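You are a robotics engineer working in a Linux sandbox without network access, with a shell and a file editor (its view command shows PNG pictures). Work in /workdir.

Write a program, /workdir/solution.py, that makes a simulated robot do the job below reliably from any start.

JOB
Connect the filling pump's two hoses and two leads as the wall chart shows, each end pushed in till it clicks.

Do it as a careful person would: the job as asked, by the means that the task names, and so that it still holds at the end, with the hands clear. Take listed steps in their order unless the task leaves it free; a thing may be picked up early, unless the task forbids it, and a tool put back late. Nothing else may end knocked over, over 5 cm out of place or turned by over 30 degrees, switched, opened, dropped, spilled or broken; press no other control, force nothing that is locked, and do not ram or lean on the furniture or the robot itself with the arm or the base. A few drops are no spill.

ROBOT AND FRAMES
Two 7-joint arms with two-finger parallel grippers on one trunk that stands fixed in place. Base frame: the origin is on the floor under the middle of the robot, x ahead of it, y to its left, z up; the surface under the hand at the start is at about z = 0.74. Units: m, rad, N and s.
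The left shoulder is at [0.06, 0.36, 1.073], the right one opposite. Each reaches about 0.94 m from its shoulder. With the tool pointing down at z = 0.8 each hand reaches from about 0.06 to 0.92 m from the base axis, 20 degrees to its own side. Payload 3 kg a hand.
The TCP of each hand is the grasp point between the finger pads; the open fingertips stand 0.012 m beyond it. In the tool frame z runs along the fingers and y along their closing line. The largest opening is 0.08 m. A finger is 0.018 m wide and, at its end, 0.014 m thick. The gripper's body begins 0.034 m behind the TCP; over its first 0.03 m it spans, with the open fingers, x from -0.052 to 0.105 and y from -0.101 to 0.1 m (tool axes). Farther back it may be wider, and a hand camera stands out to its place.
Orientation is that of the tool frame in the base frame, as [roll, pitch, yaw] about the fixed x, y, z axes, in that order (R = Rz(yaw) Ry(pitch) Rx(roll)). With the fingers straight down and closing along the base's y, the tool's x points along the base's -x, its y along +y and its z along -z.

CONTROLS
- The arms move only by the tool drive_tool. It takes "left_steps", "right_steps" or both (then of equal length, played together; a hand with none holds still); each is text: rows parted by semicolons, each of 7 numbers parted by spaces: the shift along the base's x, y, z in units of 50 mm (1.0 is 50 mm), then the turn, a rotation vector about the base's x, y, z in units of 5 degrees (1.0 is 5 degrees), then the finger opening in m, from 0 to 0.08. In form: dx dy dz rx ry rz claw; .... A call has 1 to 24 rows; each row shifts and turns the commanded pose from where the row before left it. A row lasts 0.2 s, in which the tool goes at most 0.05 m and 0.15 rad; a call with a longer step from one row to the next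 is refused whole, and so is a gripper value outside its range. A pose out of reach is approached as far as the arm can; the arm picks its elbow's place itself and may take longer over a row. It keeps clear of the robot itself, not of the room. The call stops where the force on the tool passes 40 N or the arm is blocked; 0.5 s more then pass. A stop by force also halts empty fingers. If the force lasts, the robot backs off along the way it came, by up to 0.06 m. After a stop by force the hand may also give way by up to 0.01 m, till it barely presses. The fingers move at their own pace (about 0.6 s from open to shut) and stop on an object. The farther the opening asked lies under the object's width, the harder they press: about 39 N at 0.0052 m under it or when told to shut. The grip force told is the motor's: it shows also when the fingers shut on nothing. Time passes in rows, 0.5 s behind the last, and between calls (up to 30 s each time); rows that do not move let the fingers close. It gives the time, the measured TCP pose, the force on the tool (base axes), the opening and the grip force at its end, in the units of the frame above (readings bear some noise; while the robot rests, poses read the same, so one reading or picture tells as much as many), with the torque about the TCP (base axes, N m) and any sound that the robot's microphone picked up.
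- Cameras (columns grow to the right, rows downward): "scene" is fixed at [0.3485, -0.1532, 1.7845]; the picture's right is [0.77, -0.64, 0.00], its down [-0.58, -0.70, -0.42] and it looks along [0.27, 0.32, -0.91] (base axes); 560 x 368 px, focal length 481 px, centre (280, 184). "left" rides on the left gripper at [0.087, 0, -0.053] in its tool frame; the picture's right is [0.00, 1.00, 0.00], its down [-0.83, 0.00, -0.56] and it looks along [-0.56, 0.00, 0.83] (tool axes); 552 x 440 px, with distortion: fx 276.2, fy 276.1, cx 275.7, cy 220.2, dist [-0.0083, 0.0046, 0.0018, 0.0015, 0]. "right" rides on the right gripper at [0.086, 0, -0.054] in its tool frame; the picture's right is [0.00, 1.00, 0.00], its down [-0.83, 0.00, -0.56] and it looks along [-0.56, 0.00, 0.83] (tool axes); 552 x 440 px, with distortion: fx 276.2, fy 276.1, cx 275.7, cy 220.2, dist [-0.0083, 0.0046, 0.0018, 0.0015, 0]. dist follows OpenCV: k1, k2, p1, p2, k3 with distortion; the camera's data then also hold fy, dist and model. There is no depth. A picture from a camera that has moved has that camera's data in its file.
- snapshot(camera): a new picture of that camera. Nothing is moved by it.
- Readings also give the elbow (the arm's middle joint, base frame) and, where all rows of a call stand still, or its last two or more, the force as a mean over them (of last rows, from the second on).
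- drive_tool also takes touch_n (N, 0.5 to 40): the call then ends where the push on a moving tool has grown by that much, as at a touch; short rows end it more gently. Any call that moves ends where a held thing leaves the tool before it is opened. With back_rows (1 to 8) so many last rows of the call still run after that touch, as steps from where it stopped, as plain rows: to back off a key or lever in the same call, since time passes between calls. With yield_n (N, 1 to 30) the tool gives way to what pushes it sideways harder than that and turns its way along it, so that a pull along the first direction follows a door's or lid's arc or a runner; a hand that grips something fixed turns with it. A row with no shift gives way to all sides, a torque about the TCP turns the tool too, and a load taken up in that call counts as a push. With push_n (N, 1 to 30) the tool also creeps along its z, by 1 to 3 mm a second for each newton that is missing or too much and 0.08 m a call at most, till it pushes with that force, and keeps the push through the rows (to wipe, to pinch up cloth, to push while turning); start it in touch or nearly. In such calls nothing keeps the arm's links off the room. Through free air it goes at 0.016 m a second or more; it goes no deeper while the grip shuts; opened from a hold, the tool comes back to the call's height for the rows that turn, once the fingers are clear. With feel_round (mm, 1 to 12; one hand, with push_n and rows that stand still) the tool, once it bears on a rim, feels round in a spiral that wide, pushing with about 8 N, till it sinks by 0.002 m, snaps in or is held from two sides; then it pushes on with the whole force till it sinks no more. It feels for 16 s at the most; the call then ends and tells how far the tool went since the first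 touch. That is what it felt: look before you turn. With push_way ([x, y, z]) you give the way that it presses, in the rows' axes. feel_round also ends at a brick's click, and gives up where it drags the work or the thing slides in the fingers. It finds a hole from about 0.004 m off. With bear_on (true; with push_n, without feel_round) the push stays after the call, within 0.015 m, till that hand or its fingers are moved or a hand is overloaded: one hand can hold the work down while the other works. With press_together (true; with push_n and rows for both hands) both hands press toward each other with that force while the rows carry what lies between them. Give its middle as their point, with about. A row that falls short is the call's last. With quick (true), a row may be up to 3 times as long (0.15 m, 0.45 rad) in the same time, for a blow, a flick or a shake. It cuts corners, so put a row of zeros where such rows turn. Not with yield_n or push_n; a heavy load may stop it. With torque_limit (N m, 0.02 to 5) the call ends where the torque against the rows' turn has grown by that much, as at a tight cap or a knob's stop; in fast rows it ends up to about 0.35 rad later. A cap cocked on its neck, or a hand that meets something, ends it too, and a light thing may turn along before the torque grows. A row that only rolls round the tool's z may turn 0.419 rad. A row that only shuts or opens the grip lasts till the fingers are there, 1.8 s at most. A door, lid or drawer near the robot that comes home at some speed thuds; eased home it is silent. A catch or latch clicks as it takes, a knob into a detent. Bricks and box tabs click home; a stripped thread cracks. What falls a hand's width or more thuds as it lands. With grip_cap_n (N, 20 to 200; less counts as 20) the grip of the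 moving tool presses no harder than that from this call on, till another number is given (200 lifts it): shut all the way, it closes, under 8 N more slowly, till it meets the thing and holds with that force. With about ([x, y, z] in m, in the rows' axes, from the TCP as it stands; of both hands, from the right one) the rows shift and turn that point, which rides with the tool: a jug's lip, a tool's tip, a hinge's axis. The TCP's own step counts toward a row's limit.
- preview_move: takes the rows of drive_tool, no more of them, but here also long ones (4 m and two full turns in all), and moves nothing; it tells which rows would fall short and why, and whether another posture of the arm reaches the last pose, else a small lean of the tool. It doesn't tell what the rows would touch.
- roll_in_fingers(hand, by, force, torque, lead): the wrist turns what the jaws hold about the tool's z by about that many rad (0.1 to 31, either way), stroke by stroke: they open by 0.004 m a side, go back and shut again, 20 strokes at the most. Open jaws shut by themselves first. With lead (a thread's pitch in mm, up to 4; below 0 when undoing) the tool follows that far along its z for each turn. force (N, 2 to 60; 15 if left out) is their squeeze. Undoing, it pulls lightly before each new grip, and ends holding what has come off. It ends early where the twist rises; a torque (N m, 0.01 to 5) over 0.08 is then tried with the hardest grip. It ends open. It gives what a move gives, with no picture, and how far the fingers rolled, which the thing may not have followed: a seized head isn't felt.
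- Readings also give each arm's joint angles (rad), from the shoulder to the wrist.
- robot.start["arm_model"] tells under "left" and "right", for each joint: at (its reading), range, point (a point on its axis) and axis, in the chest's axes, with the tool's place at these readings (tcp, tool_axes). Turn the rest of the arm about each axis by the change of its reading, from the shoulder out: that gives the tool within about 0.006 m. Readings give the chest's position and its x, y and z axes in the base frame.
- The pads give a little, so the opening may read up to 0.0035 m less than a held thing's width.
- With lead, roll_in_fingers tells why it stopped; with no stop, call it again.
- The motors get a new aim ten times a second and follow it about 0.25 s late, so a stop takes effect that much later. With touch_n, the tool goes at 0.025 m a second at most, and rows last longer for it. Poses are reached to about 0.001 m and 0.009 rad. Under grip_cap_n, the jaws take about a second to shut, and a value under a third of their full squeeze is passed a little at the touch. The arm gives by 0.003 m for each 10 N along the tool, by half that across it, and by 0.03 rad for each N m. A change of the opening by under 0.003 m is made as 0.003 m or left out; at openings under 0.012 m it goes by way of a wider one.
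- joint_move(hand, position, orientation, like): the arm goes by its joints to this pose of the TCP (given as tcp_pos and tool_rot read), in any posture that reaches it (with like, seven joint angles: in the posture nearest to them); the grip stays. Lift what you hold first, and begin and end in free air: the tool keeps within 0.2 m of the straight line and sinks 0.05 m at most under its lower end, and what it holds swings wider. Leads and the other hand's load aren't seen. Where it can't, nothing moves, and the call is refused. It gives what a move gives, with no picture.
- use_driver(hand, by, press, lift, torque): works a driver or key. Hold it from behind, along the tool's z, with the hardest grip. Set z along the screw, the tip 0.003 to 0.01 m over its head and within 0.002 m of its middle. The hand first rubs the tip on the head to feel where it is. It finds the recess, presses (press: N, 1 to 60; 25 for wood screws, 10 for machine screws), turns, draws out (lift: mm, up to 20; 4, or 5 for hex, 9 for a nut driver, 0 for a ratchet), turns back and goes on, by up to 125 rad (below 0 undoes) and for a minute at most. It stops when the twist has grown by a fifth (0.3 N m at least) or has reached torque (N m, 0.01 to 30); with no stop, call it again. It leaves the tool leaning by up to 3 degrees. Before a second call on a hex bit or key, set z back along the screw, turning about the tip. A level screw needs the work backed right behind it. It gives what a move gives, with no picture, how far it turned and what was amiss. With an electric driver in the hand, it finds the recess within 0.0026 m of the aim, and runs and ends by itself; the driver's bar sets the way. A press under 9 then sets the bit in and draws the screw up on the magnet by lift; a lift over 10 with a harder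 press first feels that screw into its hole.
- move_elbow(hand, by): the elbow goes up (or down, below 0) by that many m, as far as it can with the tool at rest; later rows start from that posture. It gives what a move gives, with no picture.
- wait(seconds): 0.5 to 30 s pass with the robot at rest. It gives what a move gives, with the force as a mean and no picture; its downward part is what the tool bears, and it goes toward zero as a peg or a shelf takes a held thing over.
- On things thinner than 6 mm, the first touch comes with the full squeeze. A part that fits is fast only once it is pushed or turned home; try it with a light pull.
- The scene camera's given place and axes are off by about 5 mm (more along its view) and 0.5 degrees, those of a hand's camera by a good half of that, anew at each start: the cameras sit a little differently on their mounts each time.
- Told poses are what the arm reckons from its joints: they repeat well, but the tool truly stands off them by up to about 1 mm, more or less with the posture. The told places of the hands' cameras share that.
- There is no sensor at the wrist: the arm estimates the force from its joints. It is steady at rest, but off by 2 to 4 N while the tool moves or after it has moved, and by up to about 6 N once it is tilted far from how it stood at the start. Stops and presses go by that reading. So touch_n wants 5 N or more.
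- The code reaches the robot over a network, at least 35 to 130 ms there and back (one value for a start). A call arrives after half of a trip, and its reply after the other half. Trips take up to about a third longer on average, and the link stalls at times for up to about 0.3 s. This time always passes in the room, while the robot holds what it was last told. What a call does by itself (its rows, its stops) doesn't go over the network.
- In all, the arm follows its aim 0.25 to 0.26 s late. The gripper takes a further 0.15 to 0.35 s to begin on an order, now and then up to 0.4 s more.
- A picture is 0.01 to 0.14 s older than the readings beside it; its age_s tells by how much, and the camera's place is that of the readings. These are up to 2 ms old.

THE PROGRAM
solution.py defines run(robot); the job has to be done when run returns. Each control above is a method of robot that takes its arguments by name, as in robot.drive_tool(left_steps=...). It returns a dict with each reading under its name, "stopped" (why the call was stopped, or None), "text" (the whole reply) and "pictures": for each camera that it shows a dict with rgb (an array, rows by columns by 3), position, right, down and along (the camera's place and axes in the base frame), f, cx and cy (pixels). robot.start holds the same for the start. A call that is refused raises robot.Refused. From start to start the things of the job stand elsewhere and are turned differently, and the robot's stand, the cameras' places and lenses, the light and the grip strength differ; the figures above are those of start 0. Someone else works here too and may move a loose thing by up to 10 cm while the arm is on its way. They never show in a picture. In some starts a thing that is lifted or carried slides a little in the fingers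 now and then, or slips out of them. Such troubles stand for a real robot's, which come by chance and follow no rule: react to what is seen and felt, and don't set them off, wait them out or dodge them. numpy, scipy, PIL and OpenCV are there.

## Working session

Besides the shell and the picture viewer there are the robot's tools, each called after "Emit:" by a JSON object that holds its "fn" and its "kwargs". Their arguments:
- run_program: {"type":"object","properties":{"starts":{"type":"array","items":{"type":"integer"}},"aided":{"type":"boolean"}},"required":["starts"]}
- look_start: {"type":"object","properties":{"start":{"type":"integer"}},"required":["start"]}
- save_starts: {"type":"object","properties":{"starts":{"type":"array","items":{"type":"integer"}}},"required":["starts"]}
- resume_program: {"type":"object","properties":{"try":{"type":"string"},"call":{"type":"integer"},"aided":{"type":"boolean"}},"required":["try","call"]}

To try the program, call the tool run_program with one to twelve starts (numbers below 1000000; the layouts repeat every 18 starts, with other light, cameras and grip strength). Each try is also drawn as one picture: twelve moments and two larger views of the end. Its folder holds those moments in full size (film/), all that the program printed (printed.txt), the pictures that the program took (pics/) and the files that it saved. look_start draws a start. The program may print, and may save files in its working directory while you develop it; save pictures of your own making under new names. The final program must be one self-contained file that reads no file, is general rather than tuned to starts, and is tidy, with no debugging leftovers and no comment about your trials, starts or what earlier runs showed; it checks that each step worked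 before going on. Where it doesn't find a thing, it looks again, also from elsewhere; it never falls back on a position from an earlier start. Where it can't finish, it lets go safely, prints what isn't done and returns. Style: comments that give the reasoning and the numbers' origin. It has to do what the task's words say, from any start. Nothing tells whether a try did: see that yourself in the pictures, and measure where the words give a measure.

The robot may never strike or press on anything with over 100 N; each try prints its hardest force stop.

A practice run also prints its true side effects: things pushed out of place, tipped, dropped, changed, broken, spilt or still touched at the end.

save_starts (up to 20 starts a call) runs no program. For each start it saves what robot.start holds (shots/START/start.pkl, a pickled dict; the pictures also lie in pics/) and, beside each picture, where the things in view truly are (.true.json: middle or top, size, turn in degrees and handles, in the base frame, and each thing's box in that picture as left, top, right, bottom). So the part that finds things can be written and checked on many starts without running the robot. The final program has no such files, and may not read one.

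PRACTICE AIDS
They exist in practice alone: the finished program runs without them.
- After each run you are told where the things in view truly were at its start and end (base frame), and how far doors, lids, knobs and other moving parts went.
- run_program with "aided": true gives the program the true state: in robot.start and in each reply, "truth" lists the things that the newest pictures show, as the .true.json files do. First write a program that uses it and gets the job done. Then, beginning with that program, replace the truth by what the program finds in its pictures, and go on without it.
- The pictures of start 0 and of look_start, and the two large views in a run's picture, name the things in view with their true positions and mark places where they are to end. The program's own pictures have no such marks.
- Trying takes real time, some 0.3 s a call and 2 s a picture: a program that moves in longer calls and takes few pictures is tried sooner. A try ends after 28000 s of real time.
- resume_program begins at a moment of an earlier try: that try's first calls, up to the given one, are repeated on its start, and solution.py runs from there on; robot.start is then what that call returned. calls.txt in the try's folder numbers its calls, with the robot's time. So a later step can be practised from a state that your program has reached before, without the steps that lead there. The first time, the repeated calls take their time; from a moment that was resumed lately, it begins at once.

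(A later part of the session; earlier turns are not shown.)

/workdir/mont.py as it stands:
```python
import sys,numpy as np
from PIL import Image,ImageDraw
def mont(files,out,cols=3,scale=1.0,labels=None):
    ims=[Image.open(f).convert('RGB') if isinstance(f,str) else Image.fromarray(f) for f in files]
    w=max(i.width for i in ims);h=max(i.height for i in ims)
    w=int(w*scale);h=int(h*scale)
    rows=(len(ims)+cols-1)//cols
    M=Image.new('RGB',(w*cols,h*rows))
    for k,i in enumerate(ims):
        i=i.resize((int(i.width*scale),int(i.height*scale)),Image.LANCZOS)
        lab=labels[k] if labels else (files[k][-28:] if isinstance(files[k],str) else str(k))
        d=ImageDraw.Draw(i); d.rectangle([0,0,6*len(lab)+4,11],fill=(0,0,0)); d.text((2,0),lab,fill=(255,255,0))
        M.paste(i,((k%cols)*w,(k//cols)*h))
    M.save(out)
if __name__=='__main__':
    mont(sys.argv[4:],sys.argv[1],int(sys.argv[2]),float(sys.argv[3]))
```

Emit:
{"fn": "run_program", "kwargs": {"starts": [5012,5013,5014,5015,5016,5017,5018,5019,5020,5021,5022,5023]}}

```text
start 5012: the program ran to its end; ended at 867 s after 495 calls; force stops 0; side effects: none; picture: runs/043_start5012/film.png
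truly, at the start (base frame, m): blue hose middle [0.49, 0.197, 0.744]; blue coupling middle [0.548, 0.473, 0.748], turned -163.0 degrees; blue coupling middle [0.456, -0.084, 0.748], turned -111.0 degrees; red hose middle [0.535, 0.172, 0.746]; red coupling middle [0.434, 0.431, 0.749], turned -146.0 degrees; red coupling middle [0.563, -0.107, 0.749], turned 1.0 degrees; black lead middle [0.567, 0.23, 0.743]; black plug middle [0.571, 0.42, 0.746], turned 23.0 degrees; black plug middle [0.579, 0.041, 0.746], turned -133.0 degrees; yellow lead middle [0.607, -0.02, 0.743]; yellow plug middle [0.599, 0.172, 0.746], turned 33.0 degrees; yellow plug middle [0.616, -0.211, 0.746], turned 63.0 degrees; yellow switch box middle [0.738, -0.095, 0.787], turned -85.0 degrees; white supply can middle [0.764, 0.427, 0.838], turned -90.0 degrees; nozzle stand middle [0.774, -0.224, 0.853], turned -90.0 degrees
truly, at the end (base frame, m): blue hose middle [0.584, 0.286, 0.764]; blue coupling middle [0.715, 0.427, 0.79], turned 137.0 degrees; blue coupling middle [0.715, 0.134, 0.79], turned 81.0 degrees; red hose middle [0.583, -0.074, 0.768]; red coupling middle [0.715, 0.076, 0.79], turned 90.0 degrees; red coupling middle [0.715, -0.224, 0.79], turned 90.0 degrees; black lead middle [0.617, 0.259, 0.766]; black plug middle [0.712, 0.311, 0.79], turned -28.0 degrees; black plug middle [0.712, 0.192, 0.79], turned 88.0 degrees; yellow lead middle [0.615, -0.036, 0.768]; yellow plug middle [0.714, 0.018, 0.79], turned 90.0 degrees; yellow plug middle [0.714, -0.097, 0.79], turned -3.0 degrees; tester spray middle [0.376, -0.702, 0.779], turned -90.0 degrees; yellow cloth middle [0.529, -0.498, 0.758], its own corners [[0.487, -0.56, 0.743], [0.463, -0.434, 0.764], [0.56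, -0.522, 0.782], [0.589, -0.623, 0.742]], 27% lying open; white tester jar middle [0.496, -0.732, 0.766], turned -90.0 degrees
yellow lead: taking a plug to start box SIGNAL
yellow lead: clicked into start box SIGNAL
yellow lead: taking a plug to pump SWITCH
yellow lead: clicked into pump SWITCH
black lead: lifting it clear of the others
black lead: taking a plug to 12 V unit DC
black lead: clicked into 12 V unit DC
black lead: moving a plug to a free spot
black lead: taking a plug to pump POWER
black lead: clicked into pump POWER
blue hose: lifting it clear of the others
blue hose: taking a plug to can OUTLET
blue hose: clicked into can OUTLET
blue hose: moving a plug to a free spot
blue hose: taking a plug to pump IN
blue hose: clicked into pump IN
red hose: taking a plug to nozzle INLET
red hose: clicked into nozzle INLET
red hose: taking a plug to pump OUT
red hose: clicked into pump OUT

start 5013: the program ran to its end; ended at 699 s after 447 calls; force stops 0; side effects: none; picture: runs/043_start5013/film.png
truly, at the start (base frame, m): blue hose middle [0.455, 0.113, 0.744]; blue coupling middle [0.466, 0.396, 0.748], turned -165.0 degrees; blue coupling middle [0.444, -0.17, 0.748], turned -123.0 degrees; red hose middle [0.499, 0.13, 0.744]; red coupling middle [0.501, 0.413, 0.748], turned -151.0 degrees; red coupling middle [0.497, -0.153, 0.748], turned -17.0 degrees; black lead middle [0.617, 0.214, 0.743]; black plug middle [0.572, 0.398, 0.746], turned 49.0 degrees; black plug middle [0.662, 0.029, 0.746], turned 49.0 degrees; yellow lead middle [0.58, 0.035, 0.744]; yellow plug middle [0.62, 0.223, 0.751], turned -146.0 degrees; yellow plug middle [0.542, -0.153, 0.746], turned 20.0 degrees; white supply can middle [0.749, 0.435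, 0.838], turned -93.0 degrees; power unit middle [0.714, 0.294, 0.785], turned -89.0 degrees; yellow switch box middle [0.739, -0.084, 0.787], turned -92.0 degrees; nozzle stand middle [0.76, -0.233, 0.853], turned -93.0 degrees
truly, at the end (base frame, m): blue hose middle [0.585, 0.29, 0.764]; blue coupling middle [0.715, 0.436, 0.79], turned -128.0 degrees; blue coupling middle [0.715, 0.134, 0.79], turned 46.0 degrees; red hose middle [0.586, -0.075, 0.764]; red coupling middle [0.715, 0.076, 0.79], turned -105.0 degrees; red coupling middle [0.714, -0.233, 0.79], turned -8.0 degrees; black lead middle [0.602, 0.246, 0.768]; black plug middle [0.685, 0.293, 0.791], turned -16.0 degrees; black plug middle [0.712, 0.192, 0.79], turned 90.0 degrees; yellow lead middle [0.615, -0.026, 0.767]; yellow plug middle [0.714, 0.018, 0.79], turned 104.0 degrees; yellow plug middle [0.714, -0.084, 0.79], turned -36.0 degrees; tester spray middle [0.376, -0.702, 0.779], turned -90.0 degrees; yellow cloth middle [0.529, -0.498, 0.758], its own corners [[0.487, -0.56, 0.743], [0.463, -0.434, 0.764], [0.56, -0.522, 0.782], [0.589, -0.623, 0.742]], 27% lying open; white tester jar middle [0.496, -0.732, 0.766], turned -90.0 degrees; teal balm jar middle [0.531, 0.756, 0.757], turned 170.0 degrees
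yellow lead: taking a plug to start box SIGNAL
yellow lead: clicked into start box SIGNAL
yellow lead: moving a plug to a free spot
yellow lead: taking a plug to pump SWITCH
yellow lead: clicked into pump SWITCH
black lead: taking a plug to 12 V unit DC
black lead: clicked into 12 V unit DC
black lead: moving a plug to a free spot
black lead: taking a plug to pump POWER
black lead: clicked into pump POWER
blue hose: taking a plug to can OUTLET
blue hose: clicked into can OUTLET
blue hose: taking a plug to pump IN
blue hose: clicked into pump IN
red hose: taking a plug to nozzle INLET
red hose: clicked into nozzle INLET
red hose: taking a plug to pump OUT
red hose: clicked into pump OUT

start 5014: the program ran to its end; ended at 921 s after 540 calls; force stops 2, the hardest at 40 N; side effects: none; picture: runs/043_start5014/film.png
truly, at the start (base frame, m): blue hose middle [0.469, 0.27, 0.744]; blue coupling middle [0.468, 0.553, 0.748], turned -162.0 degrees; blue coupling middle [0.47, -0.013, 0.748], turned -121.0 degrees; red hose middle [0.577, 0.219, 0.745]; red coupling middle [0.609, 0.5, 0.748], turned 94.0 degrees; red coupling middle [0.539, -0.062, 0.748], turned -16.0 degrees; black lead middle [0.593, 0.344, 0.743]; black plug middle [0.525, 0.522, 0.746], turned 58.0 degrees; black plug middle [0.66, 0.167, 0.746], turned -110.0 degrees; yellow lead middle [0.632, 0.07, 0.743]; yellow plug middle [0.644, 0.26, 0.747], turned 73.0 degrees; yellow plug middle [0.636, -0.122, 0.746], turned 94.0 degrees; nozzle stand middle [0.721, -0.129, 0.853], turned -88.0 degrees; yellow switch box middle [0.743, 0.001, 0.787], turned -105.0 degrees; white supply can middle [0.74, 0.541, 0.838], turned -96.0 degrees; filling pump middle [0.776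, 0.205, 0.817], turned -90.0 degrees
truly, at the end (base frame, m): blue hose middle [0.587, 0.394, 0.764]; blue coupling middle [0.715, 0.234, 0.79], turned 86.0 degrees; red hose middle [0.579, 0.026, 0.768]; red coupling middle [0.715, 0.176, 0.79], turned -90.0 degrees; red coupling middle [0.7, -0.128, 0.79], turned -90.0 degrees; black lead middle [0.617, 0.362, 0.766]; black plug middle [0.711, 0.419, 0.79], turned -26.0 degrees; black plug middle [0.712, 0.292, 0.79], turned 90.0 degrees; yellow lead middle [0.616, 0.059, 0.768]; yellow plug middle [0.714, 0.118, 0.79], turned 98.0 degrees; yellow plug middle [0.714, -0.001, 0.79], turned -52.0 degrees; tester spray middle [0.376, -0.602, 0.779], turned -90.0 degrees; white tester jar middle [0.496, -0.632, 0.766], turned -90.0 degrees; yellow cloth middle [0.529, -0.398, 0.758], its own corners [[0.488, -0.46, 0.743], [0.463, -0.334, 0.764], [0.56, -0.422, 0.782], [0.589, -0.523, 0.742]], 27% lying open
yellow lead: moving a plug to a free spot
yellow lead: taking a plug to start box SIGNAL
yellow lead: clicked into start box SIGNAL
yellow lead: moving a plug to a free spot
yellow lead: taking a plug to pump SWITCH
yellow lead: clicked into pump SWITCH
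black lead: lifting it clear of the others
black lead: taking a plug to 12 V unit DC
black lead: clicked into 12 V unit DC
black lead: moving a plug to a free spot
black lead: taking a plug to pump POWER
black lead: clicked into pump POWER
blue hose: taking a plug to can OUTLET
blue hose: clicked into can OUTLET
blue hose: taking a plug to pump IN
blue hose: clicked into pump IN
red hose: lifting it clear of the others
red hose: taking a plug to nozzle INLET
red hose: clicked into nozzle INLET
red hose: taking a plug to pump OUT
red hose: clicked into pump OUT

start 5015: the program ran to its end; ended at 758 s after 493 calls; force stops 0; side effects: none; picture: runs/043_start5015/film.png
truly, at the start (base frame, m): blue hose middle [0.456, 0.162, 0.744]; blue coupling middle [0.443, 0.445, 0.748], turned -160.0 degrees; blue coupling middle [0.469, -0.121, 0.748], turned -118.0 degrees; red hose middle [0.531, 0.097, 0.744]; red coupling middle [0.502, 0.378, 0.748], turned -144.0 degrees; red coupling middle [0.561, -0.185, 0.748], turned -11.0 degrees; black lead middle [0.631, 0.17, 0.744]; black plug middle [0.597, 0.354, 0.746], turned 156.0 degrees; black plug middle [0.658, -0.014, 0.746], turned 171.0 degrees; yellow lead middle [0.615, 0.144, 0.743]; yellow plug middle [0.661, 0.329, 0.746], turned 13.0 degrees; yellow plug middle [0.567, -0.042, 0.746], turned 22.0 degrees; white supply can middle [0.773, 0.485, 0.838], turned -89.0 degrees; power unit middle [0.776, 0.36, 0.785], turned -90.0 degrees
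truly, at the end (base frame, m): blue hose middle [0.585, 0.34, 0.764]; blue coupling middle [0.715, 0.485, 0.79], turned 110.0 degrees; blue coupling middle [0.715, 0.184, 0.79], turned -8.0 degrees; red hose middle [0.585, -0.022, 0.764]; red coupling middle [0.715, 0.126, 0.79], turned 131.0 degrees; red coupling middle [0.715, -0.177, 0.79], turned -61.0 degrees; black lead middle [0.616, 0.305, 0.767]; black plug middle [0.712, 0.36, 0.79], turned -96.0 degrees; black plug middle [0.712, 0.242, 0.79], turned 99.0 degrees; yellow lead middle [0.616, 0.02, 0.767]; yellow plug middle [0.714, 0.068, 0.79], turned -90.0 degrees; yellow plug middle [0.714, -0.039, 0.79], turned -90.0 degrees; tester spray middle [0.376, -0.652, 0.779], turned -90.0 degrees; yellow cloth middle [0.529, -0.448, 0.758], its own corners [[0.487, -0.51, 0.743], [0.463, -0.384, 0.764], [0.56, -0.472, 0.782], [0.589, -0.573, 0.742]], 27% lying open; white tester jar middle [0.496, -0.682, 0.766], turned -90.0 degrees
black lead: taking a plug to 12 V unit DC
black lead: clicked into 12 V unit DC
black lead: moving a plug to a free spot
black lead: taking a plug to pump POWER
black lead: clicked into pump POWER
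yellow lead: lifting it clear of the others
yellow lead: moving a plug to a free spot
yellow lead: moving a plug to a free spot
yellow lead: taking a plug to start box SIGNAL
yellow lead: clicked into start box SIGNAL
yellow lead: moving a plug to a free spot
yellow lead: taking a plug to pump SWITCH
yellow lead: clicked into pump SWITCH
blue hose: taking a plug to can OUTLET
blue hose: clicked into can OUTLET
blue hose: taking a plug to pump IN
blue hose: clicked into pump IN
red hose: taking a plug to nozzle INLET
red hose: clicked into nozzle INLET
red hose: taking a plug to pump OUT
red hose: clicked into pump OUT

start 5016: the program ran to its end; ended at 1042 s after 618 calls; force stops 0; side effects: none; picture: runs/043_start5016/film.png
truly, at the start (base frame, m): blue hose middle [0.664, 0.233, 0.745]; blue coupling middle [0.619, 0.512, 0.748], turned -151.0 degrees; blue coupling middle [0.719, -0.045, 0.748], turned 105.0 degrees; red hose middle [0.585, 0.219, 0.744]; red coupling middle [0.557, 0.501, 0.748], turned -139.0 degrees; red coupling middle [0.613, -0.063, 0.748], turned -71.0 degrees; black lead middle [0.617, 0.207, 0.743]; black plug middle [0.549, 0.38, 0.747], turned 125.0 degrees; black plug middle [0.618, 0.023, 0.746], turned 3.0 degrees; yellow lead middle [0.689, 0.024, 0.743]; yellow plug middle [0.69, 0.216, 0.746], turned 27.0 degrees; yellow plug middle [0.685, -0.168, 0.746], turned 42.0 degrees; nozzle stand middle [0.847, -0.183, 0.853], turned -89.0 degrees; yellow switch box middle [0.846, -0.041, 0.787], turned -78.0 degrees
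truly, at the end (base frame, m): blue hose middle [0.687, 0.345, 0.763]; blue coupling middle [0.815, 0.496, 0.79], turned -157.0 degrees; blue coupling middle [0.815, 0.184, 0.79], turned 66.0 degrees; red hose middle [0.687, -0.024, 0.764]; red coupling middle [0.815, 0.126, 0.79], turned -130.0 degrees; red coupling middle [0.815, -0.183, 0.79], turned -66.0 degrees; black lead middle [0.711, 0.308, 0.769]; black plug middle [0.802, 0.367, 0.79], turned -52.0 degrees; black plug middle [0.812, 0.242, 0.79], turned 78.0 degrees; yellow lead middle [0.717, 0.021, 0.765]; yellow plug middle [0.814, 0.068, 0.79], turned 180.0 degrees; yellow plug middle [0.814, -0.043, 0.79], turned 86.0 degrees; tester spray middle [0.476, -0.652, 0.779], turned -90.0 degrees; white tester jar middle [0.596, -0.682, 0.766], turned -90.0 degrees; yellow cloth middle [0.629, -0.448, 0.758], its own corners [[0.588, -0.51, 0.743], [0.563, -0.384, 0.764], [0.66, -0.472, 0.782], [0.689, -0.573, 0.742]], 27% lying open
truly, parts that move: light switch rocker turns from -7 (shut) to 7 (open) degrees: 7 at the start, 7 to 7 on the way, 7 at the end
black lead: moving a plug to a free spot
black lead: taking a plug to 12 V unit DC
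black lead: clicked into 12 V unit DC
black lead: moving a plug to a free spot
black lead: taking a plug to pump POWER
black lead: clicked into pump POWER
yellow lead: lifting it clear of the others
yellow lead: taking a plug to start box SIGNAL
yellow lead: clicked into start box SIGNAL
yellow lead: moving a plug to a free spot
yellow lead: taking a plug to pump SWITCH
yellow lead: clicked into pump SWITCH
red hose: taking a plug to nozzle INLET
red hose: clicked into nozzle INLET
red hose: taking a plug to pump OUT
red hose: clicked into pump OUT
blue hose: lifting it clear of the others
blue hose: taking a plug to can OUTLET
blue hose: clicked into can OUTLET
blue hose: taking a plug to pump IN
blue hose: clicked into pump IN

start 5017: the program ran to its end; ended at 873 s after 508 calls; force stops 1, the hardest at 40 N; side effects: none; picture: runs/043_start5017/film.png
truly, at the start (base frame, m): blue hose middle [0.453, 0.173, 0.744]; blue coupling middle [0.432, 0.456, 0.748], turned -158.0 degrees; blue coupling middle [0.474, -0.109, 0.748], turned -116.0 degrees; red hose middle [0.503, 0.11, 0.744]; red coupling middle [0.525, 0.392, 0.748], turned 31.0 degrees; red coupling middle [0.491, -0.172, 0.748], turned -60.0 degrees; black lead middle [0.527, 0.268, 0.743]; black plug middle [0.51, 0.457, 0.746], turned -151.0 degrees; black plug middle [0.544, 0.078, 0.746], turned 20.0 degrees; yellow lead middle [0.599, 0.005, 0.743]; yellow plug middle [0.641, 0.193, 0.746], turned 21.0 degrees; yellow plug middle [0.557, -0.182, 0.746], turned 57.0 degrees; light switch rocker middle [0.833, 0.25, 1.243], turned to 7.0 degrees (shut -7.0, open 7.0); nozzle stand middle [0.757, -0.18, 0.853], turned -83.0 degrees; yellow switch box middle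 [0.755, -0.032, 0.787], turned -93.0 degrees
truly, at the end (base frame, m): blue hose middle [0.586, 0.342, 0.764]; blue coupling middle [0.715, 0.49, 0.79], turned 109.0 degrees; blue coupling middle [0.715, 0.184, 0.79], turned 48.0 degrees; red hose middle [0.587, -0.028, 0.768]; red coupling middle [0.715, 0.126, 0.79], turned -90.0 degrees; red coupling middle [0.715, -0.181, 0.79], turned -90.0 degrees; black lead middle [0.612, 0.311, 0.767]; black plug middle [0.7, 0.36, 0.791], turned -14.0 degrees; black plug middle [0.712, 0.242, 0.79], turned -15.0 degrees; yellow lead middle [0.614, 0.023, 0.768]; yellow plug middle [0.714, 0.068, 0.79], turned 91.0 degrees; yellow plug middle [0.714, -0.031, 0.79], turned 88.0 degrees; tester spray middle [0.376, -0.652, 0.779], turned -90.0 degrees; yellow cloth middle [0.529, -0.448, 0.758], its own corners [[0.488, -0.51, 0.743], [0.463, -0.384, 0.764], [0.56, -0.472, 0.782], [0.589, -0.573, 0.742]], 27% lying open; white tester jar middle [0.496, -0.682, 0.766], turned -90.0 degrees
truly, parts that move: light switch rocker turns from -7 (shut) to 7 (open) degrees: 7 at the start, 7 to 7 on the way, 7 at the end
yellow lead: taking a plug to start box SIGNAL
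yellow lead: clicked into start box SIGNAL
yellow lead: taking a plug to pump SWITCH
yellow lead: clicked into pump SWITCH
black lead: lifting it clear of the others
black lead: taking a plug to 12 V unit DC
black lead: clicked into 12 V unit DC
black lead: moving a plug to a free spot
black lead: moving a plug to a free spot
black lead: moving a plug to a free spot
black lead: taking a plug to pump POWER
black lead: clicked into pump POWER
blue hose: taking a plug to can OUTLET
blue hose: clicked into can OUTLET
blue hose: taking a plug to pump IN
blue hose: clicked into pump IN
red hose: lifting it clear of the others
red hose: taking a plug to nozzle INLET
red hose: clicked into nozzle INLET
red hose: taking a plug to pump OUT
red hose: clicked into pump OUT

start 5018: the program ran to its end; ended at 585 s after 389 calls; force stops 0; side effects: none; picture: runs/043_start5018/film.png
truly, at the start (base frame, m): blue hose middle [0.513, 0.129, 0.744]; blue coupling middle [0.515, 0.412, 0.748], turned -78.0 degrees; blue coupling middle [0.489, -0.153, 0.748], turned -69.0 degrees; red hose middle [0.484, 0.151, 0.749]; red coupling middle [0.432, 0.429, 0.748], turned -175.0 degrees; red coupling middle [0.543, -0.126, 0.748], turned 12.0 degrees; black lead middle [0.63, 0.221, 0.743]; black plug middle [0.619, 0.41, 0.746], turned 47.0 degrees; black plug middle [0.641, 0.031, 0.746], turned 46.0 degrees; yellow lead middle [0.587, -0.004, 0.743]; yellow plug middle [0.591, 0.188, 0.746], turned 33.0 degrees; yellow plug middle [0.584, -0.196, 0.746], turned 69.0 degrees; yellow switch box middle [0.776, -0.1, 0.787], turned -90.0 degrees; nozzle stand middle [0.777, -0.222, 0.853], turned -90.0 degrees; light switch rocker middle [0.833, 0.2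, 1.243], turned to 7.0 degrees (shut -7.0, open 7.0); white supply can middle [0.745, 0.443, 0.838], turned -95.0 degrees
truly, at the end (base frame, m): blue hose middle [0.587, 0.293, 0.764]; blue coupling middle [0.715, 0.445, 0.79], turned -144.0 degrees; blue coupling middle [0.715, 0.134, 0.79], turned 92.0 degrees; red hose middle [0.585, -0.07, 0.765]; red coupling middle [0.715, 0.076, 0.79], turned 85.0 degrees; red coupling middle [0.715, -0.222, 0.79], turned 80.0 degrees; black lead middle [0.615, 0.258, 0.769]; black plug middle [0.712, 0.31, 0.79], turned 141.0 degrees; black plug middle [0.712, 0.192, 0.79], turned 90.0 degrees; yellow lead middle [0.615, -0.035, 0.768]; yellow plug middle [0.714, 0.018, 0.79], turned -133.0 degrees; yellow plug middle [0.714, -0.1, 0.79], turned -72.0 degrees; tester spray middle [0.376, -0.702, 0.779], turned -90.0 degrees; yellow cloth middle [0.529, -0.498, 0.758], its own corners [[0.488, -0.56, 0.743], [0.463, -0.434, 0.764], [0.56, -0.522, 0.782], [0.589, -0.623, 0.742]], 27% lying open; white tester jar middle [0.496, -0.732, 0.766], turned -90.0 degrees
truly, parts that move: light switch rocker turns from -7 (shut) to 7 (open) degrees: 7 at the start, 7 to 7 on the way, 7 at the end
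yellow lead: taking a plug to start box SIGNAL
yellow lead: clicked into start box SIGNAL
yellow lead: taking a plug to pump SWITCH
yellow lead: clicked into pump SWITCH
black lead: moving a plug to a free spot
black lead: taking a plug to 12 V unit DC
black lead: clicked into 12 V unit DC
black lead: moving a plug to a free spot
black lead: taking a plug to pump POWER
black lead: clicked into pump POWER
red hose: taking a plug to nozzle INLET
red hose: clicked into nozzle INLET
red hose: taking a plug to pump OUT
red hose: clicked into pump OUT
blue hose: taking a plug to can OUTLET
blue hose: clicked into can OUTLET
blue hose: taking a plug to pump IN
blue hose: clicked into pump IN

start 5019: the program ran to its end; ended at 812 s after 470 calls; force stops 0; side effects: none; picture: runs/043_start5019/film.png
truly, at the start (base frame, m): blue hose middle [0.515, 0.204, 0.744]; blue coupling middle [0.552, 0.485, 0.748], turned -167.0 degrees; blue coupling middle [0.48, -0.076, 0.748], turned -121.0 degrees; red hose middle [0.587, 0.07, 0.744]; red coupling middle [0.576, 0.352, 0.748], turned -160.0 degrees; red coupling middle [0.622, -0.21, 0.748], turned -17.0 degrees; black lead middle [0.618, 0.289, 0.743]; black plug middle [0.645, 0.477, 0.746], turned 31.0 degrees; black plug middle [0.59, 0.101, 0.746], turned 28.0 degrees; yellow lead middle [0.692, 0.059, 0.743]; yellow plug middle [0.71, 0.25, 0.746], turned 28.0 degrees; yellow plug middle [0.673, -0.132, 0.746], turned 64.0 degrees
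truly, at the end (base frame, m): blue hose middle [0.638, 0.344, 0.764]; blue coupling middle [0.765, 0.496, 0.79], turned 176.0 degrees; blue coupling middle [0.765, 0.184, 0.79], turned 85.0 degrees; red hose middle [0.625, -0.027, 0.768]; red coupling middle [0.765, 0.126, 0.79], turned -92.0 degrees; red coupling middle [0.742, -0.178, 0.79], turned 54.0 degrees; black lead middle [0.665, 0.302, 0.769]; black plug middle [0.762, 0.348, 0.79], turned 114.0 degrees; black plug middle [0.762, 0.242, 0.79], turned 90.0 degrees; yellow lead middle [0.666, 0.015, 0.767]; yellow plug middle [0.764, 0.068, 0.79], turned -168.0 degrees; yellow plug middle [0.764, -0.051, 0.79], turned -84.0 degrees; tester spray middle [0.426, -0.652, 0.779], turned -90.0 degrees; yellow cloth middle [0.579, -0.448, 0.758], its own corners [[0.537, -0.51, 0.743], [0.513, -0.384, 0.764], [0.61, -0.472, 0.782], [0.639, -0.573, 0.742]], 27% lying open; white tester jar middle [0.546, -0.682, 0.766], turned -90.0 degrees
truly, parts that move: light switch rocker turns from -7 (shut) to 7 (open) degrees: 7 at the start, 7 to 7 on the way, 7 at the end
yellow lead: moving a plug to a free spot
yellow lead: taking a plug to start box SIGNAL
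yellow lead: clicked into start box SIGNAL
yellow lead: taking a plug to pump SWITCH
yellow lead: clicked into pump SWITCH
black lead: taking a plug to 12 V unit DC
black lead: clicked into 12 V unit DC
black lead: moving a plug to a free spot
black lead: taking a plug to pump POWER
black lead: clicked into pump POWER
blue hose: taking a plug to can OUTLET
blue hose: clicked into can OUTLET
blue hose: taking a plug to pump IN
blue hose: clicked into pump IN
red hose: lifting it clear of the others
red hose: taking a plug to nozzle INLET
red hose: clicked into nozzle INLET
red hose: taking a plug to pump OUT
red hose: clicked into pump OUT

start 5020: the program ran to its end; ended at 815 s after 487 calls; force stops 0; side effects: none; picture: runs/043_start5020/film.png
truly, at the start (base frame, m): blue hose middle [0.461, 0.084, 0.744]; blue coupling middle [0.475, 0.366, 0.748], turned -165.0 degrees; blue coupling middle [0.449, -0.199, 0.748], turned -123.0 degrees; red hose middle [0.505, 0.011, 0.744]; red coupling middle [0.518, 0.293, 0.748], turned -153.0 degrees; red coupling middle [0.492, -0.272, 0.748], turned -19.0 degrees; black lead middle [0.621, 0.286, 0.743]; black plug middle [0.677, 0.467, 0.746], turned 27.0 degrees; black plug middle [0.565, 0.104, 0.746], turned 25.0 degrees; yellow lead middle [0.589, -0.07, 0.743]; yellow plug middle [0.624, 0.119, 0.746], turned 23.0 degrees; yellow plug middle [0.554, -0.258, 0.746], turned 59.0 degrees; nozzle stand middle [0.706, -0.218, 0.853], turned -88.0 degrees; yellow switch box middle [0.76, -0.078, 0.787], turned -92.0 degrees; light switch rocker middle [0.833, 0.2, 1.243], turned to 7.0 degrees (shut -7.0, open 7.0); filling pump middle [0.776, 0.105, 0.817], turned -90.0 degrees
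truly, at the end (base frame, m): blue hose middle [0.586, 0.29, 0.764]; blue coupling middle [0.715, 0.438, 0.79], turned -145.0 degrees; blue coupling middle [0.715, 0.134, 0.79], turned 77.0 degrees; red hose middle [0.568, -0.07, 0.767]; red coupling middle [0.715, 0.076, 0.79], turned -75.0 degrees; red coupling middle [0.682, -0.217, 0.79], turned -6.0 degrees; black lead middle [0.617, 0.259, 0.766]; black plug middle [0.711, 0.313, 0.791], turned -15.0 degrees; black plug middle [0.712, 0.192, 0.79], turned 90.0 degrees; yellow lead middle [0.614, -0.023, 0.767]; yellow plug middle [0.714, 0.018, 0.79], turned -113.0 degrees; yellow plug middle [0.714, -0.077, 0.79], turned 13.0 degrees; tester spray middle [0.376, -0.702, 0.779], turned -90.0 degrees; yellow cloth middle [0.529, -0.498, 0.758], its own corners [[0.488, -0.56, 0.743], [0.463, -0.434, 0.764], [0.56, -0.522, 0.782], [0.589, -0.623, 0.742]], 27% lying open; white tester jar middle [0.496, -0.732, 0.766], turned -90.0 degrees
truly, parts that move: light switch rocker turns from -7 (shut) to 7 (open) degrees: 7 at the start, 7 to 7 on the way, 7 at the end
black lead: moving a plug to a free spot
yellow lead: taking a plug to start box SIGNAL
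yellow lead: clicked into start box SIGNAL
yellow lead: taking a plug to pump SWITCH
yellow lead: clicked into pump SWITCH
black lead: lifting it clear of the others
black lead: taking a plug to 12 V unit DC
black lead: clicked into 12 V unit DC
black lead: taking a plug to pump POWER
black lead: clicked into pump POWER
blue hose: taking a plug to can OUTLET
blue hose: clicked into can OUTLET
blue hose: taking a plug to pump IN
blue hose: clicked into pump IN
red hose: lifting it clear of the others
red hose: taking a plug to nozzle INLET
red hose: clicked into nozzle INLET
red hose: taking a plug to pump OUT
red hose: clicked into pump OUT

start 5021: the program ran to its end; ended at 700 s after 414 calls; force stops 1, the hardest at 40 N; side effects: none; picture: runs/043_start5021/film.png
truly, at the start (base frame, m): blue hose middle [0.482, 0.12, 0.744]; blue coupling middle [0.497, 0.403, 0.748], turned -166.0 degrees; blue coupling middle [0.467, -0.162, 0.748], turned -124.0 degrees; red hose middle [0.533, 0.06, 0.744]; red coupling middle [0.543, 0.343, 0.748], turned -153.0 degrees; red coupling middle [0.524, -0.223, 0.748], turned -19.0 degrees; black lead middle [0.602, 0.283, 0.743]; black plug middle [0.556, 0.467, 0.746], turned 56.0 degrees; black plug middle [0.649, 0.099, 0.746], turned 43.0 degrees; yellow lead middle [0.596, 0.07, 0.743]; yellow plug middle [0.587, 0.262, 0.746], turned 28.0 degrees; yellow plug middle [0.587, -0.122, 0.746], turned 77.0 degrees; yellow switch box middle [0.717, -0.08, 0.787], turned -88.0 degrees; nozzle stand middle [0.759, -0.223, 0.853], turned -84.0 degrees; white supply can middle [0.742, 0.438, 0.838], turned -83.0 degrees; power unit middle [0.728, 0.294, 0.785], turned -85.0 degrees
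truly, at the end (base frame, m): blue hose middle [0.586, 0.291, 0.764]; blue coupling middle [0.715, 0.437, 0.79], turned 141.0 degrees; blue coupling middle [0.715, 0.134, 0.79], turned -58.0 degrees; red hose middle [0.586, -0.078, 0.767]; red coupling middle [0.715, 0.076, 0.79], turned -100.0 degrees; red coupling middle [0.715, -0.224, 0.79], turned 158.0 degrees; black lead middle [0.609, 0.247, 0.768]; black plug middle [0.701, 0.292, 0.79], turned 8.0 degrees; black plug middle [0.712, 0.192, 0.79], turned 90.0 degrees; yellow lead middle [0.604, -0.019, 0.767]; yellow plug middle [0.714, 0.018, 0.79], turned 124.0 degrees; yellow plug middle [0.692, -0.079, 0.79], turned -103.0 degrees; tester spray middle [0.376, -0.702, 0.779], turned -90.0 degrees; yellow cloth middle [0.529, -0.498, 0.758], its own corners [[0.488, -0.56, 0.743], [0.463, -0.434, 0.764], [0.56, -0.522, 0.782], [0.589, -0.623, 0.742]], 27% lying open; white tester jar middle [0.496, -0.732, 0.766], turned -90.0 degrees
yellow lead: taking a plug to start box SIGNAL
yellow lead: clicked into start box SIGNAL
yellow lead: taking a plug to pump SWITCH
yellow lead: clicked into pump SWITCH
black lead: taking a plug to 12 V unit DC
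black lead: clicked into 12 V unit DC
black lead: taking a plug to pump POWER
black lead: clicked into pump POWER
blue hose: taking a plug to can OUTLET
blue hose: clicked into can OUTLET
blue hose: taking a plug to pump IN
blue hose: clicked into pump IN
red hose: lifting it clear of the others
red hose: taking a plug to nozzle INLET
red hose: clicked into nozzle INLET
red hose: taking a plug to pump OUT
red hose: clicked into pump OUT

start 5022: the program ran to its end; ended at 1354 s after 795 calls; force stops 1, the hardest at 40 N; side effects: none; picture: runs/043_start5022/film.png
truly, at the start (base frame, m): blue hose middle [0.507, 0.19, 0.745]; blue coupling middle [0.44, 0.464, 0.748], turned -135.0 degrees; blue coupling middle [0.598, -0.078, 0.749], turned 113.0 degrees; red hose middle [0.561, 0.065, 0.744]; red coupling middle [0.589, 0.346, 0.748], turned -135.0 degrees; red coupling middle [0.535, -0.217, 0.748], turned -66.0 degrees; black lead middle [0.619, 0.238, 0.743]; black plug middle [0.662, 0.422, 0.746], turned 165.0 degrees; black plug middle [0.619, 0.052, 0.747], turned 110.0 degrees; yellow lead middle [0.614, 0.009, 0.743]; yellow plug middle [0.593, 0.2, 0.746], turned 57.0 degrees; yellow plug middle [0.631, -0.182, 0.746], turned 24.0 degrees; light switch rocker middle [0.833, 0.2, 1.243], turned to 7.0 degrees (shut -7.0, open 7.0); yellow switch box middle [0.742, -0.091, 0.787], turned -90.0 degrees; nozzle stand middle [0.73, -0.221, 0.853], turned -95.0 degrees; white supply can middle [0.753, 0.441, 0.838], turned -96.0 degrees
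truly, at the end (base frame, m): blue hose middle [0.59, 0.284, 0.764]; blue coupling middle [0.715, 0.443, 0.79], turned 122.0 degrees; blue coupling middle [0.715, 0.117, 0.79], turned 89.0 degrees; red hose middle [0.578, -0.076, 0.765]; red coupling middle [0.715, 0.059, 0.79], turned 154.0 degrees; red coupling middle [0.707, -0.221, 0.79], turned -180.0 degrees; black lead middle [0.619, 0.239, 0.763]; black plug middle [0.711, 0.308, 0.79], turned 174.0 degrees; black plug middle [0.711, 0.175, 0.79], turned 89.0 degrees; yellow lead middle [0.612, -0.032, 0.774]; yellow plug middle [0.713, 0.001, 0.79], turned 90.0 degrees; yellow plug middle [0.714, -0.081, 0.79], turned 89.0 degrees; tester spray middle [0.376, -0.702, 0.779], turned -90.0 degrees; yellow cloth middle [0.529, -0.498, 0.758], its own corners [[0.488, -0.56, 0.743], [0.463, -0.434, 0.764], [0.56, -0.522, 0.782], [0.589, -0.623, 0.742]], 27% lying open; white tester jar middle [0.496, -0.732, 0.766], turned -90.0 degrees
truly, parts that move: light switch rocker turns from -7 (shut) to 7 (open) degrees: 7 at the start, 7 to 7 on the way, 7 at the end
black lead: lifting it clear of the others
black lead: taking a plug to 12 V unit DC
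black lead: clicked into 12 V unit DC
black lead: moving a plug to a free spot
black lead: moving a plug to a free spot
black lead: moving a plug to a free spot
yellow lead: moving a plug to a free spot
yellow lead: taking a plug to start box SIGNAL
yellow lead: clicked into start box SIGNAL
black lead: moving a plug to a free spot
black lead: moving a plug to a free spot
yellow lead: moving a plug to a free spot
black lead: taking a plug to pump POWER
black lead: clicked into pump POWER
yellow lead: taking a plug to pump SWITCH
yellow lead: clicked into pump SWITCH
blue hose: taking a plug to can OUTLET
blue hose: clicked into can OUTLET
blue hose: moving a plug to a free spot
The start box has been dragged forward: sliding it back.
blue hose: moving a plug to a free spot
blue hose: taking a plug to pump IN
blue hose: clicked into pump IN
red hose: lifting it clear of the others
red hose: taking a plug to nozzle INLET
red hose: clicked into nozzle INLET
red hose: taking a plug to pump OUT
red hose: clicked into pump OUT

start 5023: the program ran to its end; ended at 845 s after 479 calls; force stops 0; side effects: none; picture: runs/043_start5023/film.png
truly, at the start (base frame, m): blue hose middle [0.457, 0.138, 0.744]; blue coupling middle [0.448, 0.421, 0.748], turned -161.0 degrees; blue coupling middle [0.468, -0.145, 0.748], turned -119.0 degrees; red hose middle [0.576, 0.187, 0.744]; red coupling middle [0.631, 0.465, 0.748], turned -150.0 degrees; red coupling middle [0.521, -0.091, 0.748], turned -36.0 degrees; black lead middle [0.61, 0.149, 0.744]; black plug middle [0.631, 0.336, 0.746], turned 67.0 degrees; black plug middle [0.594, -0.04, 0.746], turned 170.0 degrees; yellow lead middle [0.617, 0.056, 0.744]; yellow plug middle [0.62, 0.247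, 0.746], turned -15.0 degrees; yellow plug middle [0.605, -0.134, 0.746], turned 166.0 degrees; yellow switch box middle [0.745, -0.097, 0.787], turned -105.0 degrees; nozzle stand middle [0.731, -0.23, 0.853], turned -90.0 degrees; white supply can middle [0.751, 0.427, 0.838], turned -90.0 degrees; filling pump middle [0.776, 0.105, 0.817], turned -90.0 degrees
truly, at the end (base frame, m): blue hose middle [0.584, 0.285, 0.764]; blue coupling middle [0.715, 0.427, 0.79], turned 169.0 degrees; blue coupling middle [0.715, 0.134, 0.79], turned 77.0 degrees; red hose middle [0.582, -0.074, 0.764]; red coupling middle [0.715, 0.076, 0.79], turned -148.0 degrees; red coupling middle [0.706, -0.231, 0.79], turned 162.0 degrees; black lead middle [0.616, 0.25, 0.767]; black plug middle [0.712, 0.31, 0.79], turned 90.0 degrees; black plug middle [0.712, 0.192, 0.79], turned 90.0 degrees; yellow lead middle [0.616, -0.034, 0.765]; yellow plug middle [0.714, 0.018, 0.79], turned -133.0 degrees; yellow plug middle [0.714, -0.098, 0.79], turned 97.0 degrees; tester spray middle [0.376, -0.702, 0.779], turned -90.0 degrees; yellow cloth middle [0.529, -0.498, 0.758], its own corners [[0.487, -0.56, 0.743], [0.463, -0.434, 0.764], [0.56, -0.522, 0.782], [0.589, -0.623, 0.742]], 27% lying open; white tester jar middle [0.496, -0.732, 0.766], turned -90.0 degrees; teal balm jar middle [0.531, 0.756, 0.757], turned 170.0 degrees
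truly, parts that move: light switch rocker turns from -7 (shut) to 7 (open) degrees: 7 at the start, 7 to 7 on the way, 7 at the end
yellow lead: lifting it clear of the others
yellow lead: taking a plug to start box SIGNAL
yellow lead: clicked into start box SIGNAL
yellow lead: taking a plug to pump SWITCH
yellow lead: clicked into pump SWITCH
black lead: lifting it clear of the others
black lead: taking a plug to 12 V unit DC
black lead: clicked into 12 V unit DC
black lead: taking a plug to pump POWER
black lead: clicked into pump POWER
blue hose: taking a plug to can OUTLET
blue hose: clicked into can OUTLET
blue hose: taking a plug to pump IN
blue hose: clicked into pump IN
red hose: lifting it clear of the others
red hose: taking a plug to nozzle INLET
red hose: clicked into nozzle INLET
red hose: taking a plug to pump OUT
red hose: clicked into pump OUT
```

```bash
cd /workdir && F=""; for r in 042_start5010 043_start5014 043_start5022; do F="$F $(ls runs/$r/pics/*_left.png | sort -V | tail -3 | tr '\n' ' ')"; done; python3 mont.py v/d.png 3 0.85 $F; F=""; for r in 042_start5010 043_start5014 043_start5022; do F="$F $(ls runs/$r/pics/*_right.png | sort -V | tail -3 | tr '\n' ' ')"; done; python3 mont.py v/e.png 3 0.85 $F; for s in runs/042_start50* runs/043_start50*; do echo $s $(grep -c "clicked into" $s/printed.txt) $(grep -ci "not done" $s/printed.txt) $(cmp -s $s/solution.py solution.py && echo same); done
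```

```text
runs/042_start5000 8 0 same
runs/042_start5001 8 0 same
runs/042_start5002 8 0 same
runs/042_start5003 8 0 same
runs/042_start5004 8 0 same
runs/042_start5005 8 0 same
runs/042_start5006 8 0 same
runs/042_start5007 8 0 same
runs/042_start5008 8 0 same
runs/042_start5009 8 0 same
runs/042_start5010 8 0 same
runs/042_start5011 8 0 same
runs/043_start5012 8 0 same
runs/043_start5013 8 0 same
runs/043_start5014 8 0 same
runs/043_start5015 8 0 same
runs/043_start5016 8 0 same
runs/043_start5017 8 0 same
runs/043_start5018 8 0 same
runs/043_start5019 8 0 same
runs/043_start5020 8 0 same
runs/043_start5021 8 0 same
runs/043_start5022 8 0 same
runs/043_start5023 8 0 same
```

View /workdir/v/d.png

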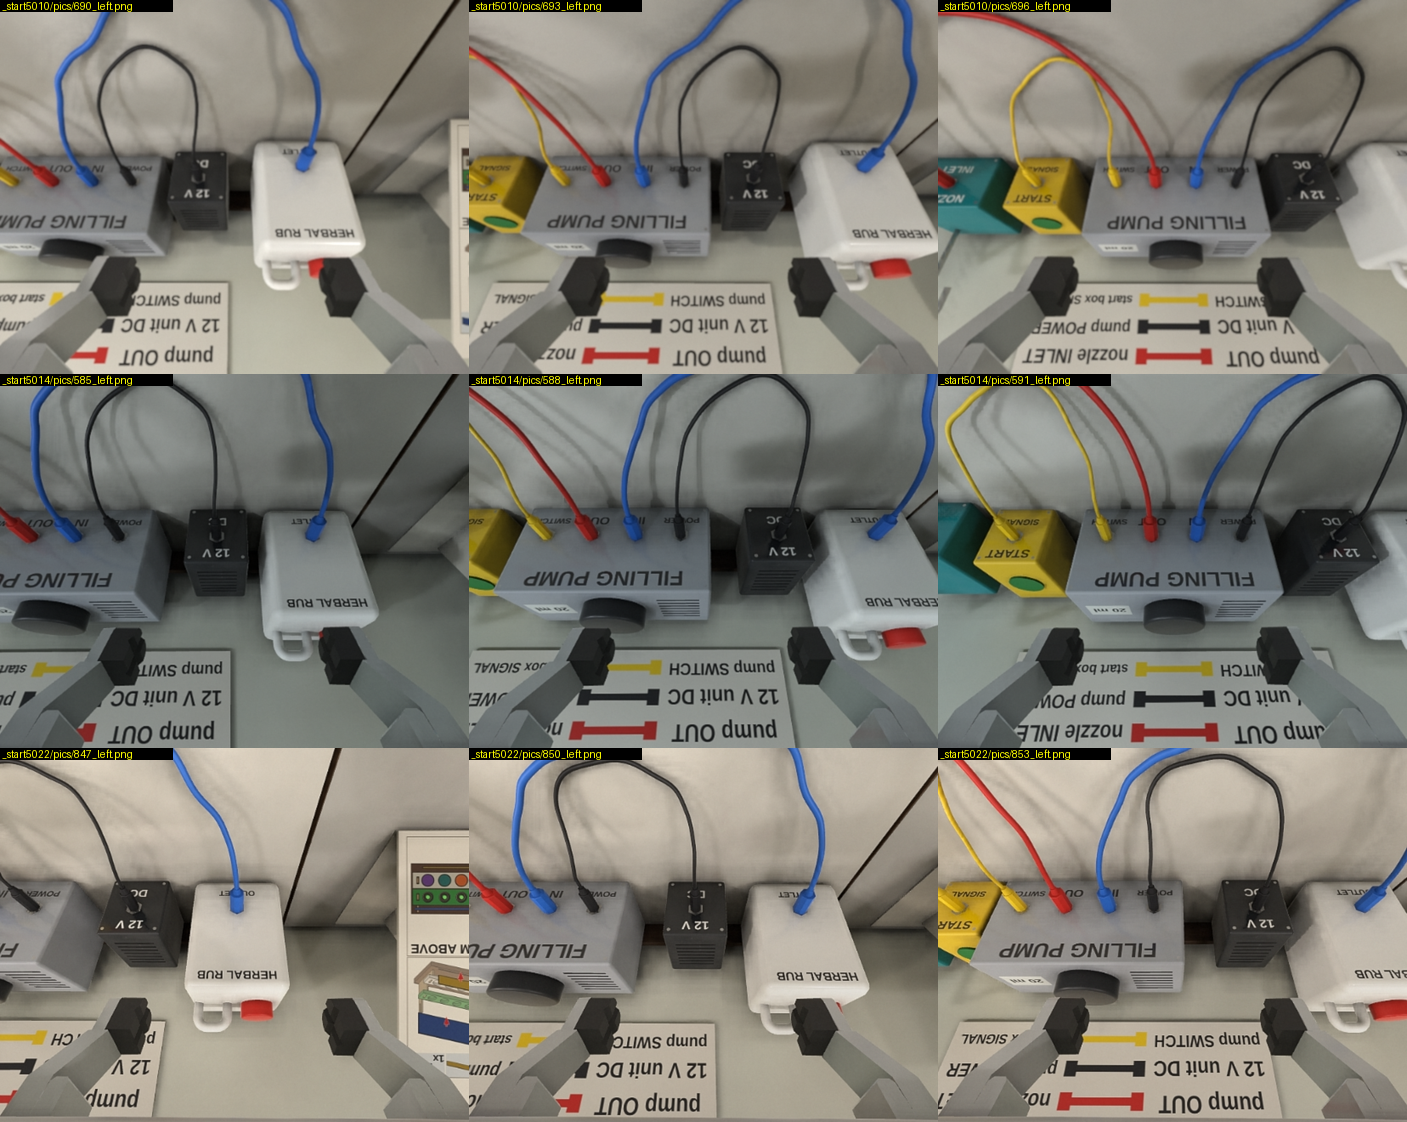

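View /workdir/v/e.png

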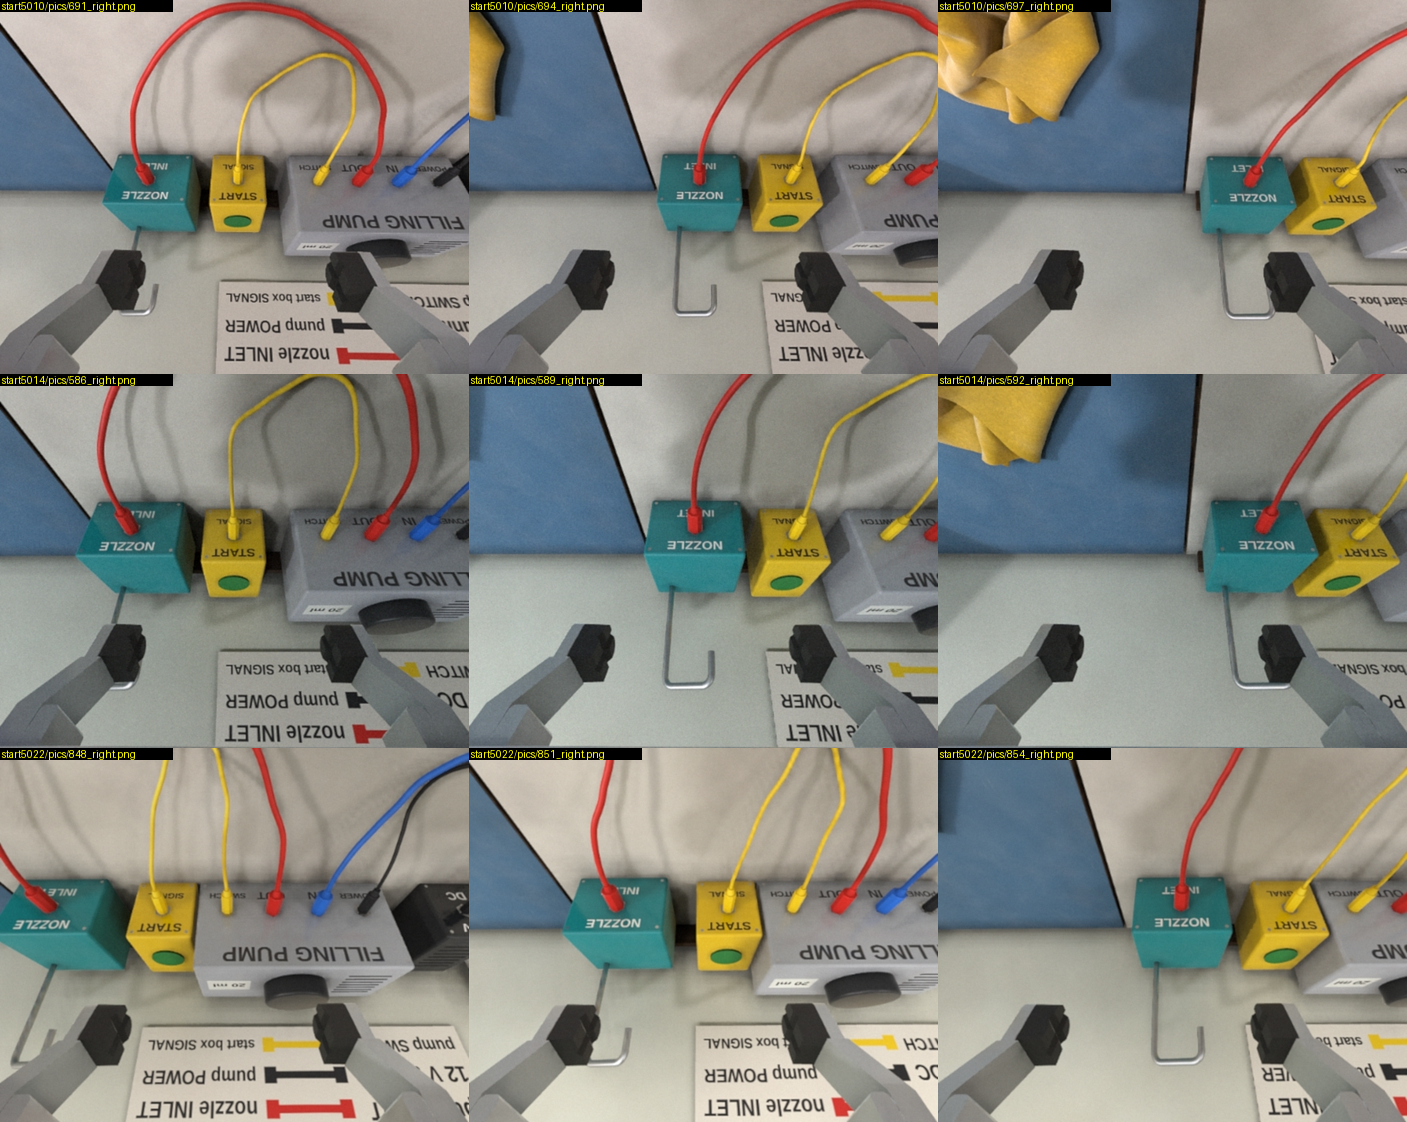

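```bash
cd /workdir && sed -n 1,24p solution.py; echo ----; grep -nEi "truth|aided|pickle|\bopen\(|imwrite|imread|\.save\(|np\.load|debug|todo|trial|earlier run|start [0-9]|practice" solution.py; echo "long lines: $(awk 'length>120' solution.py | wc -l)"; python3 -m pyflakes solution.py 2>&1 | head; cmp solution.py runs/043_start5023/solution.py && echo "identical to the tested file"
```

```text
"""Connect the filling pump's two hoses and two leads as the wall chart shows.

1. The devices slide at 4 to 7 N while a plug needs 15 to 20 N, so each device is first slid square
   against the rail behind it.
2. The bench is surveyed with the hand cameras before every step. A cord that lies under another is
   lifted clear and laid down straight; a plug that lies too near the devices is moved to a free spot.
3. A free plug is taken from behind, sighted on its socket and pushed in, rocking if need be, till
   it clicks.
4. Devices that stood far from the rail are drawn forward again by their plugs.
5. A last look must find no socket open; if it does, the work goes on from step 2.

Units: m, rad, N; all places are in the base frame, with the devices' faces looking along -x.
"""
from dataclasses import dataclass, field, replace
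from itertools import islice, product

import cv2
import numpy as np
from scipy import ndimage, sparse
from scipy.optimize import least_squares
from scipy.sparse.csgraph import dijkstra
from scipy.spatial.transform import Rotation

X, Y, Z = np.eye(3)
----
long lines: 0
python3.13: No module named pyflakes
identical to the tested file
```

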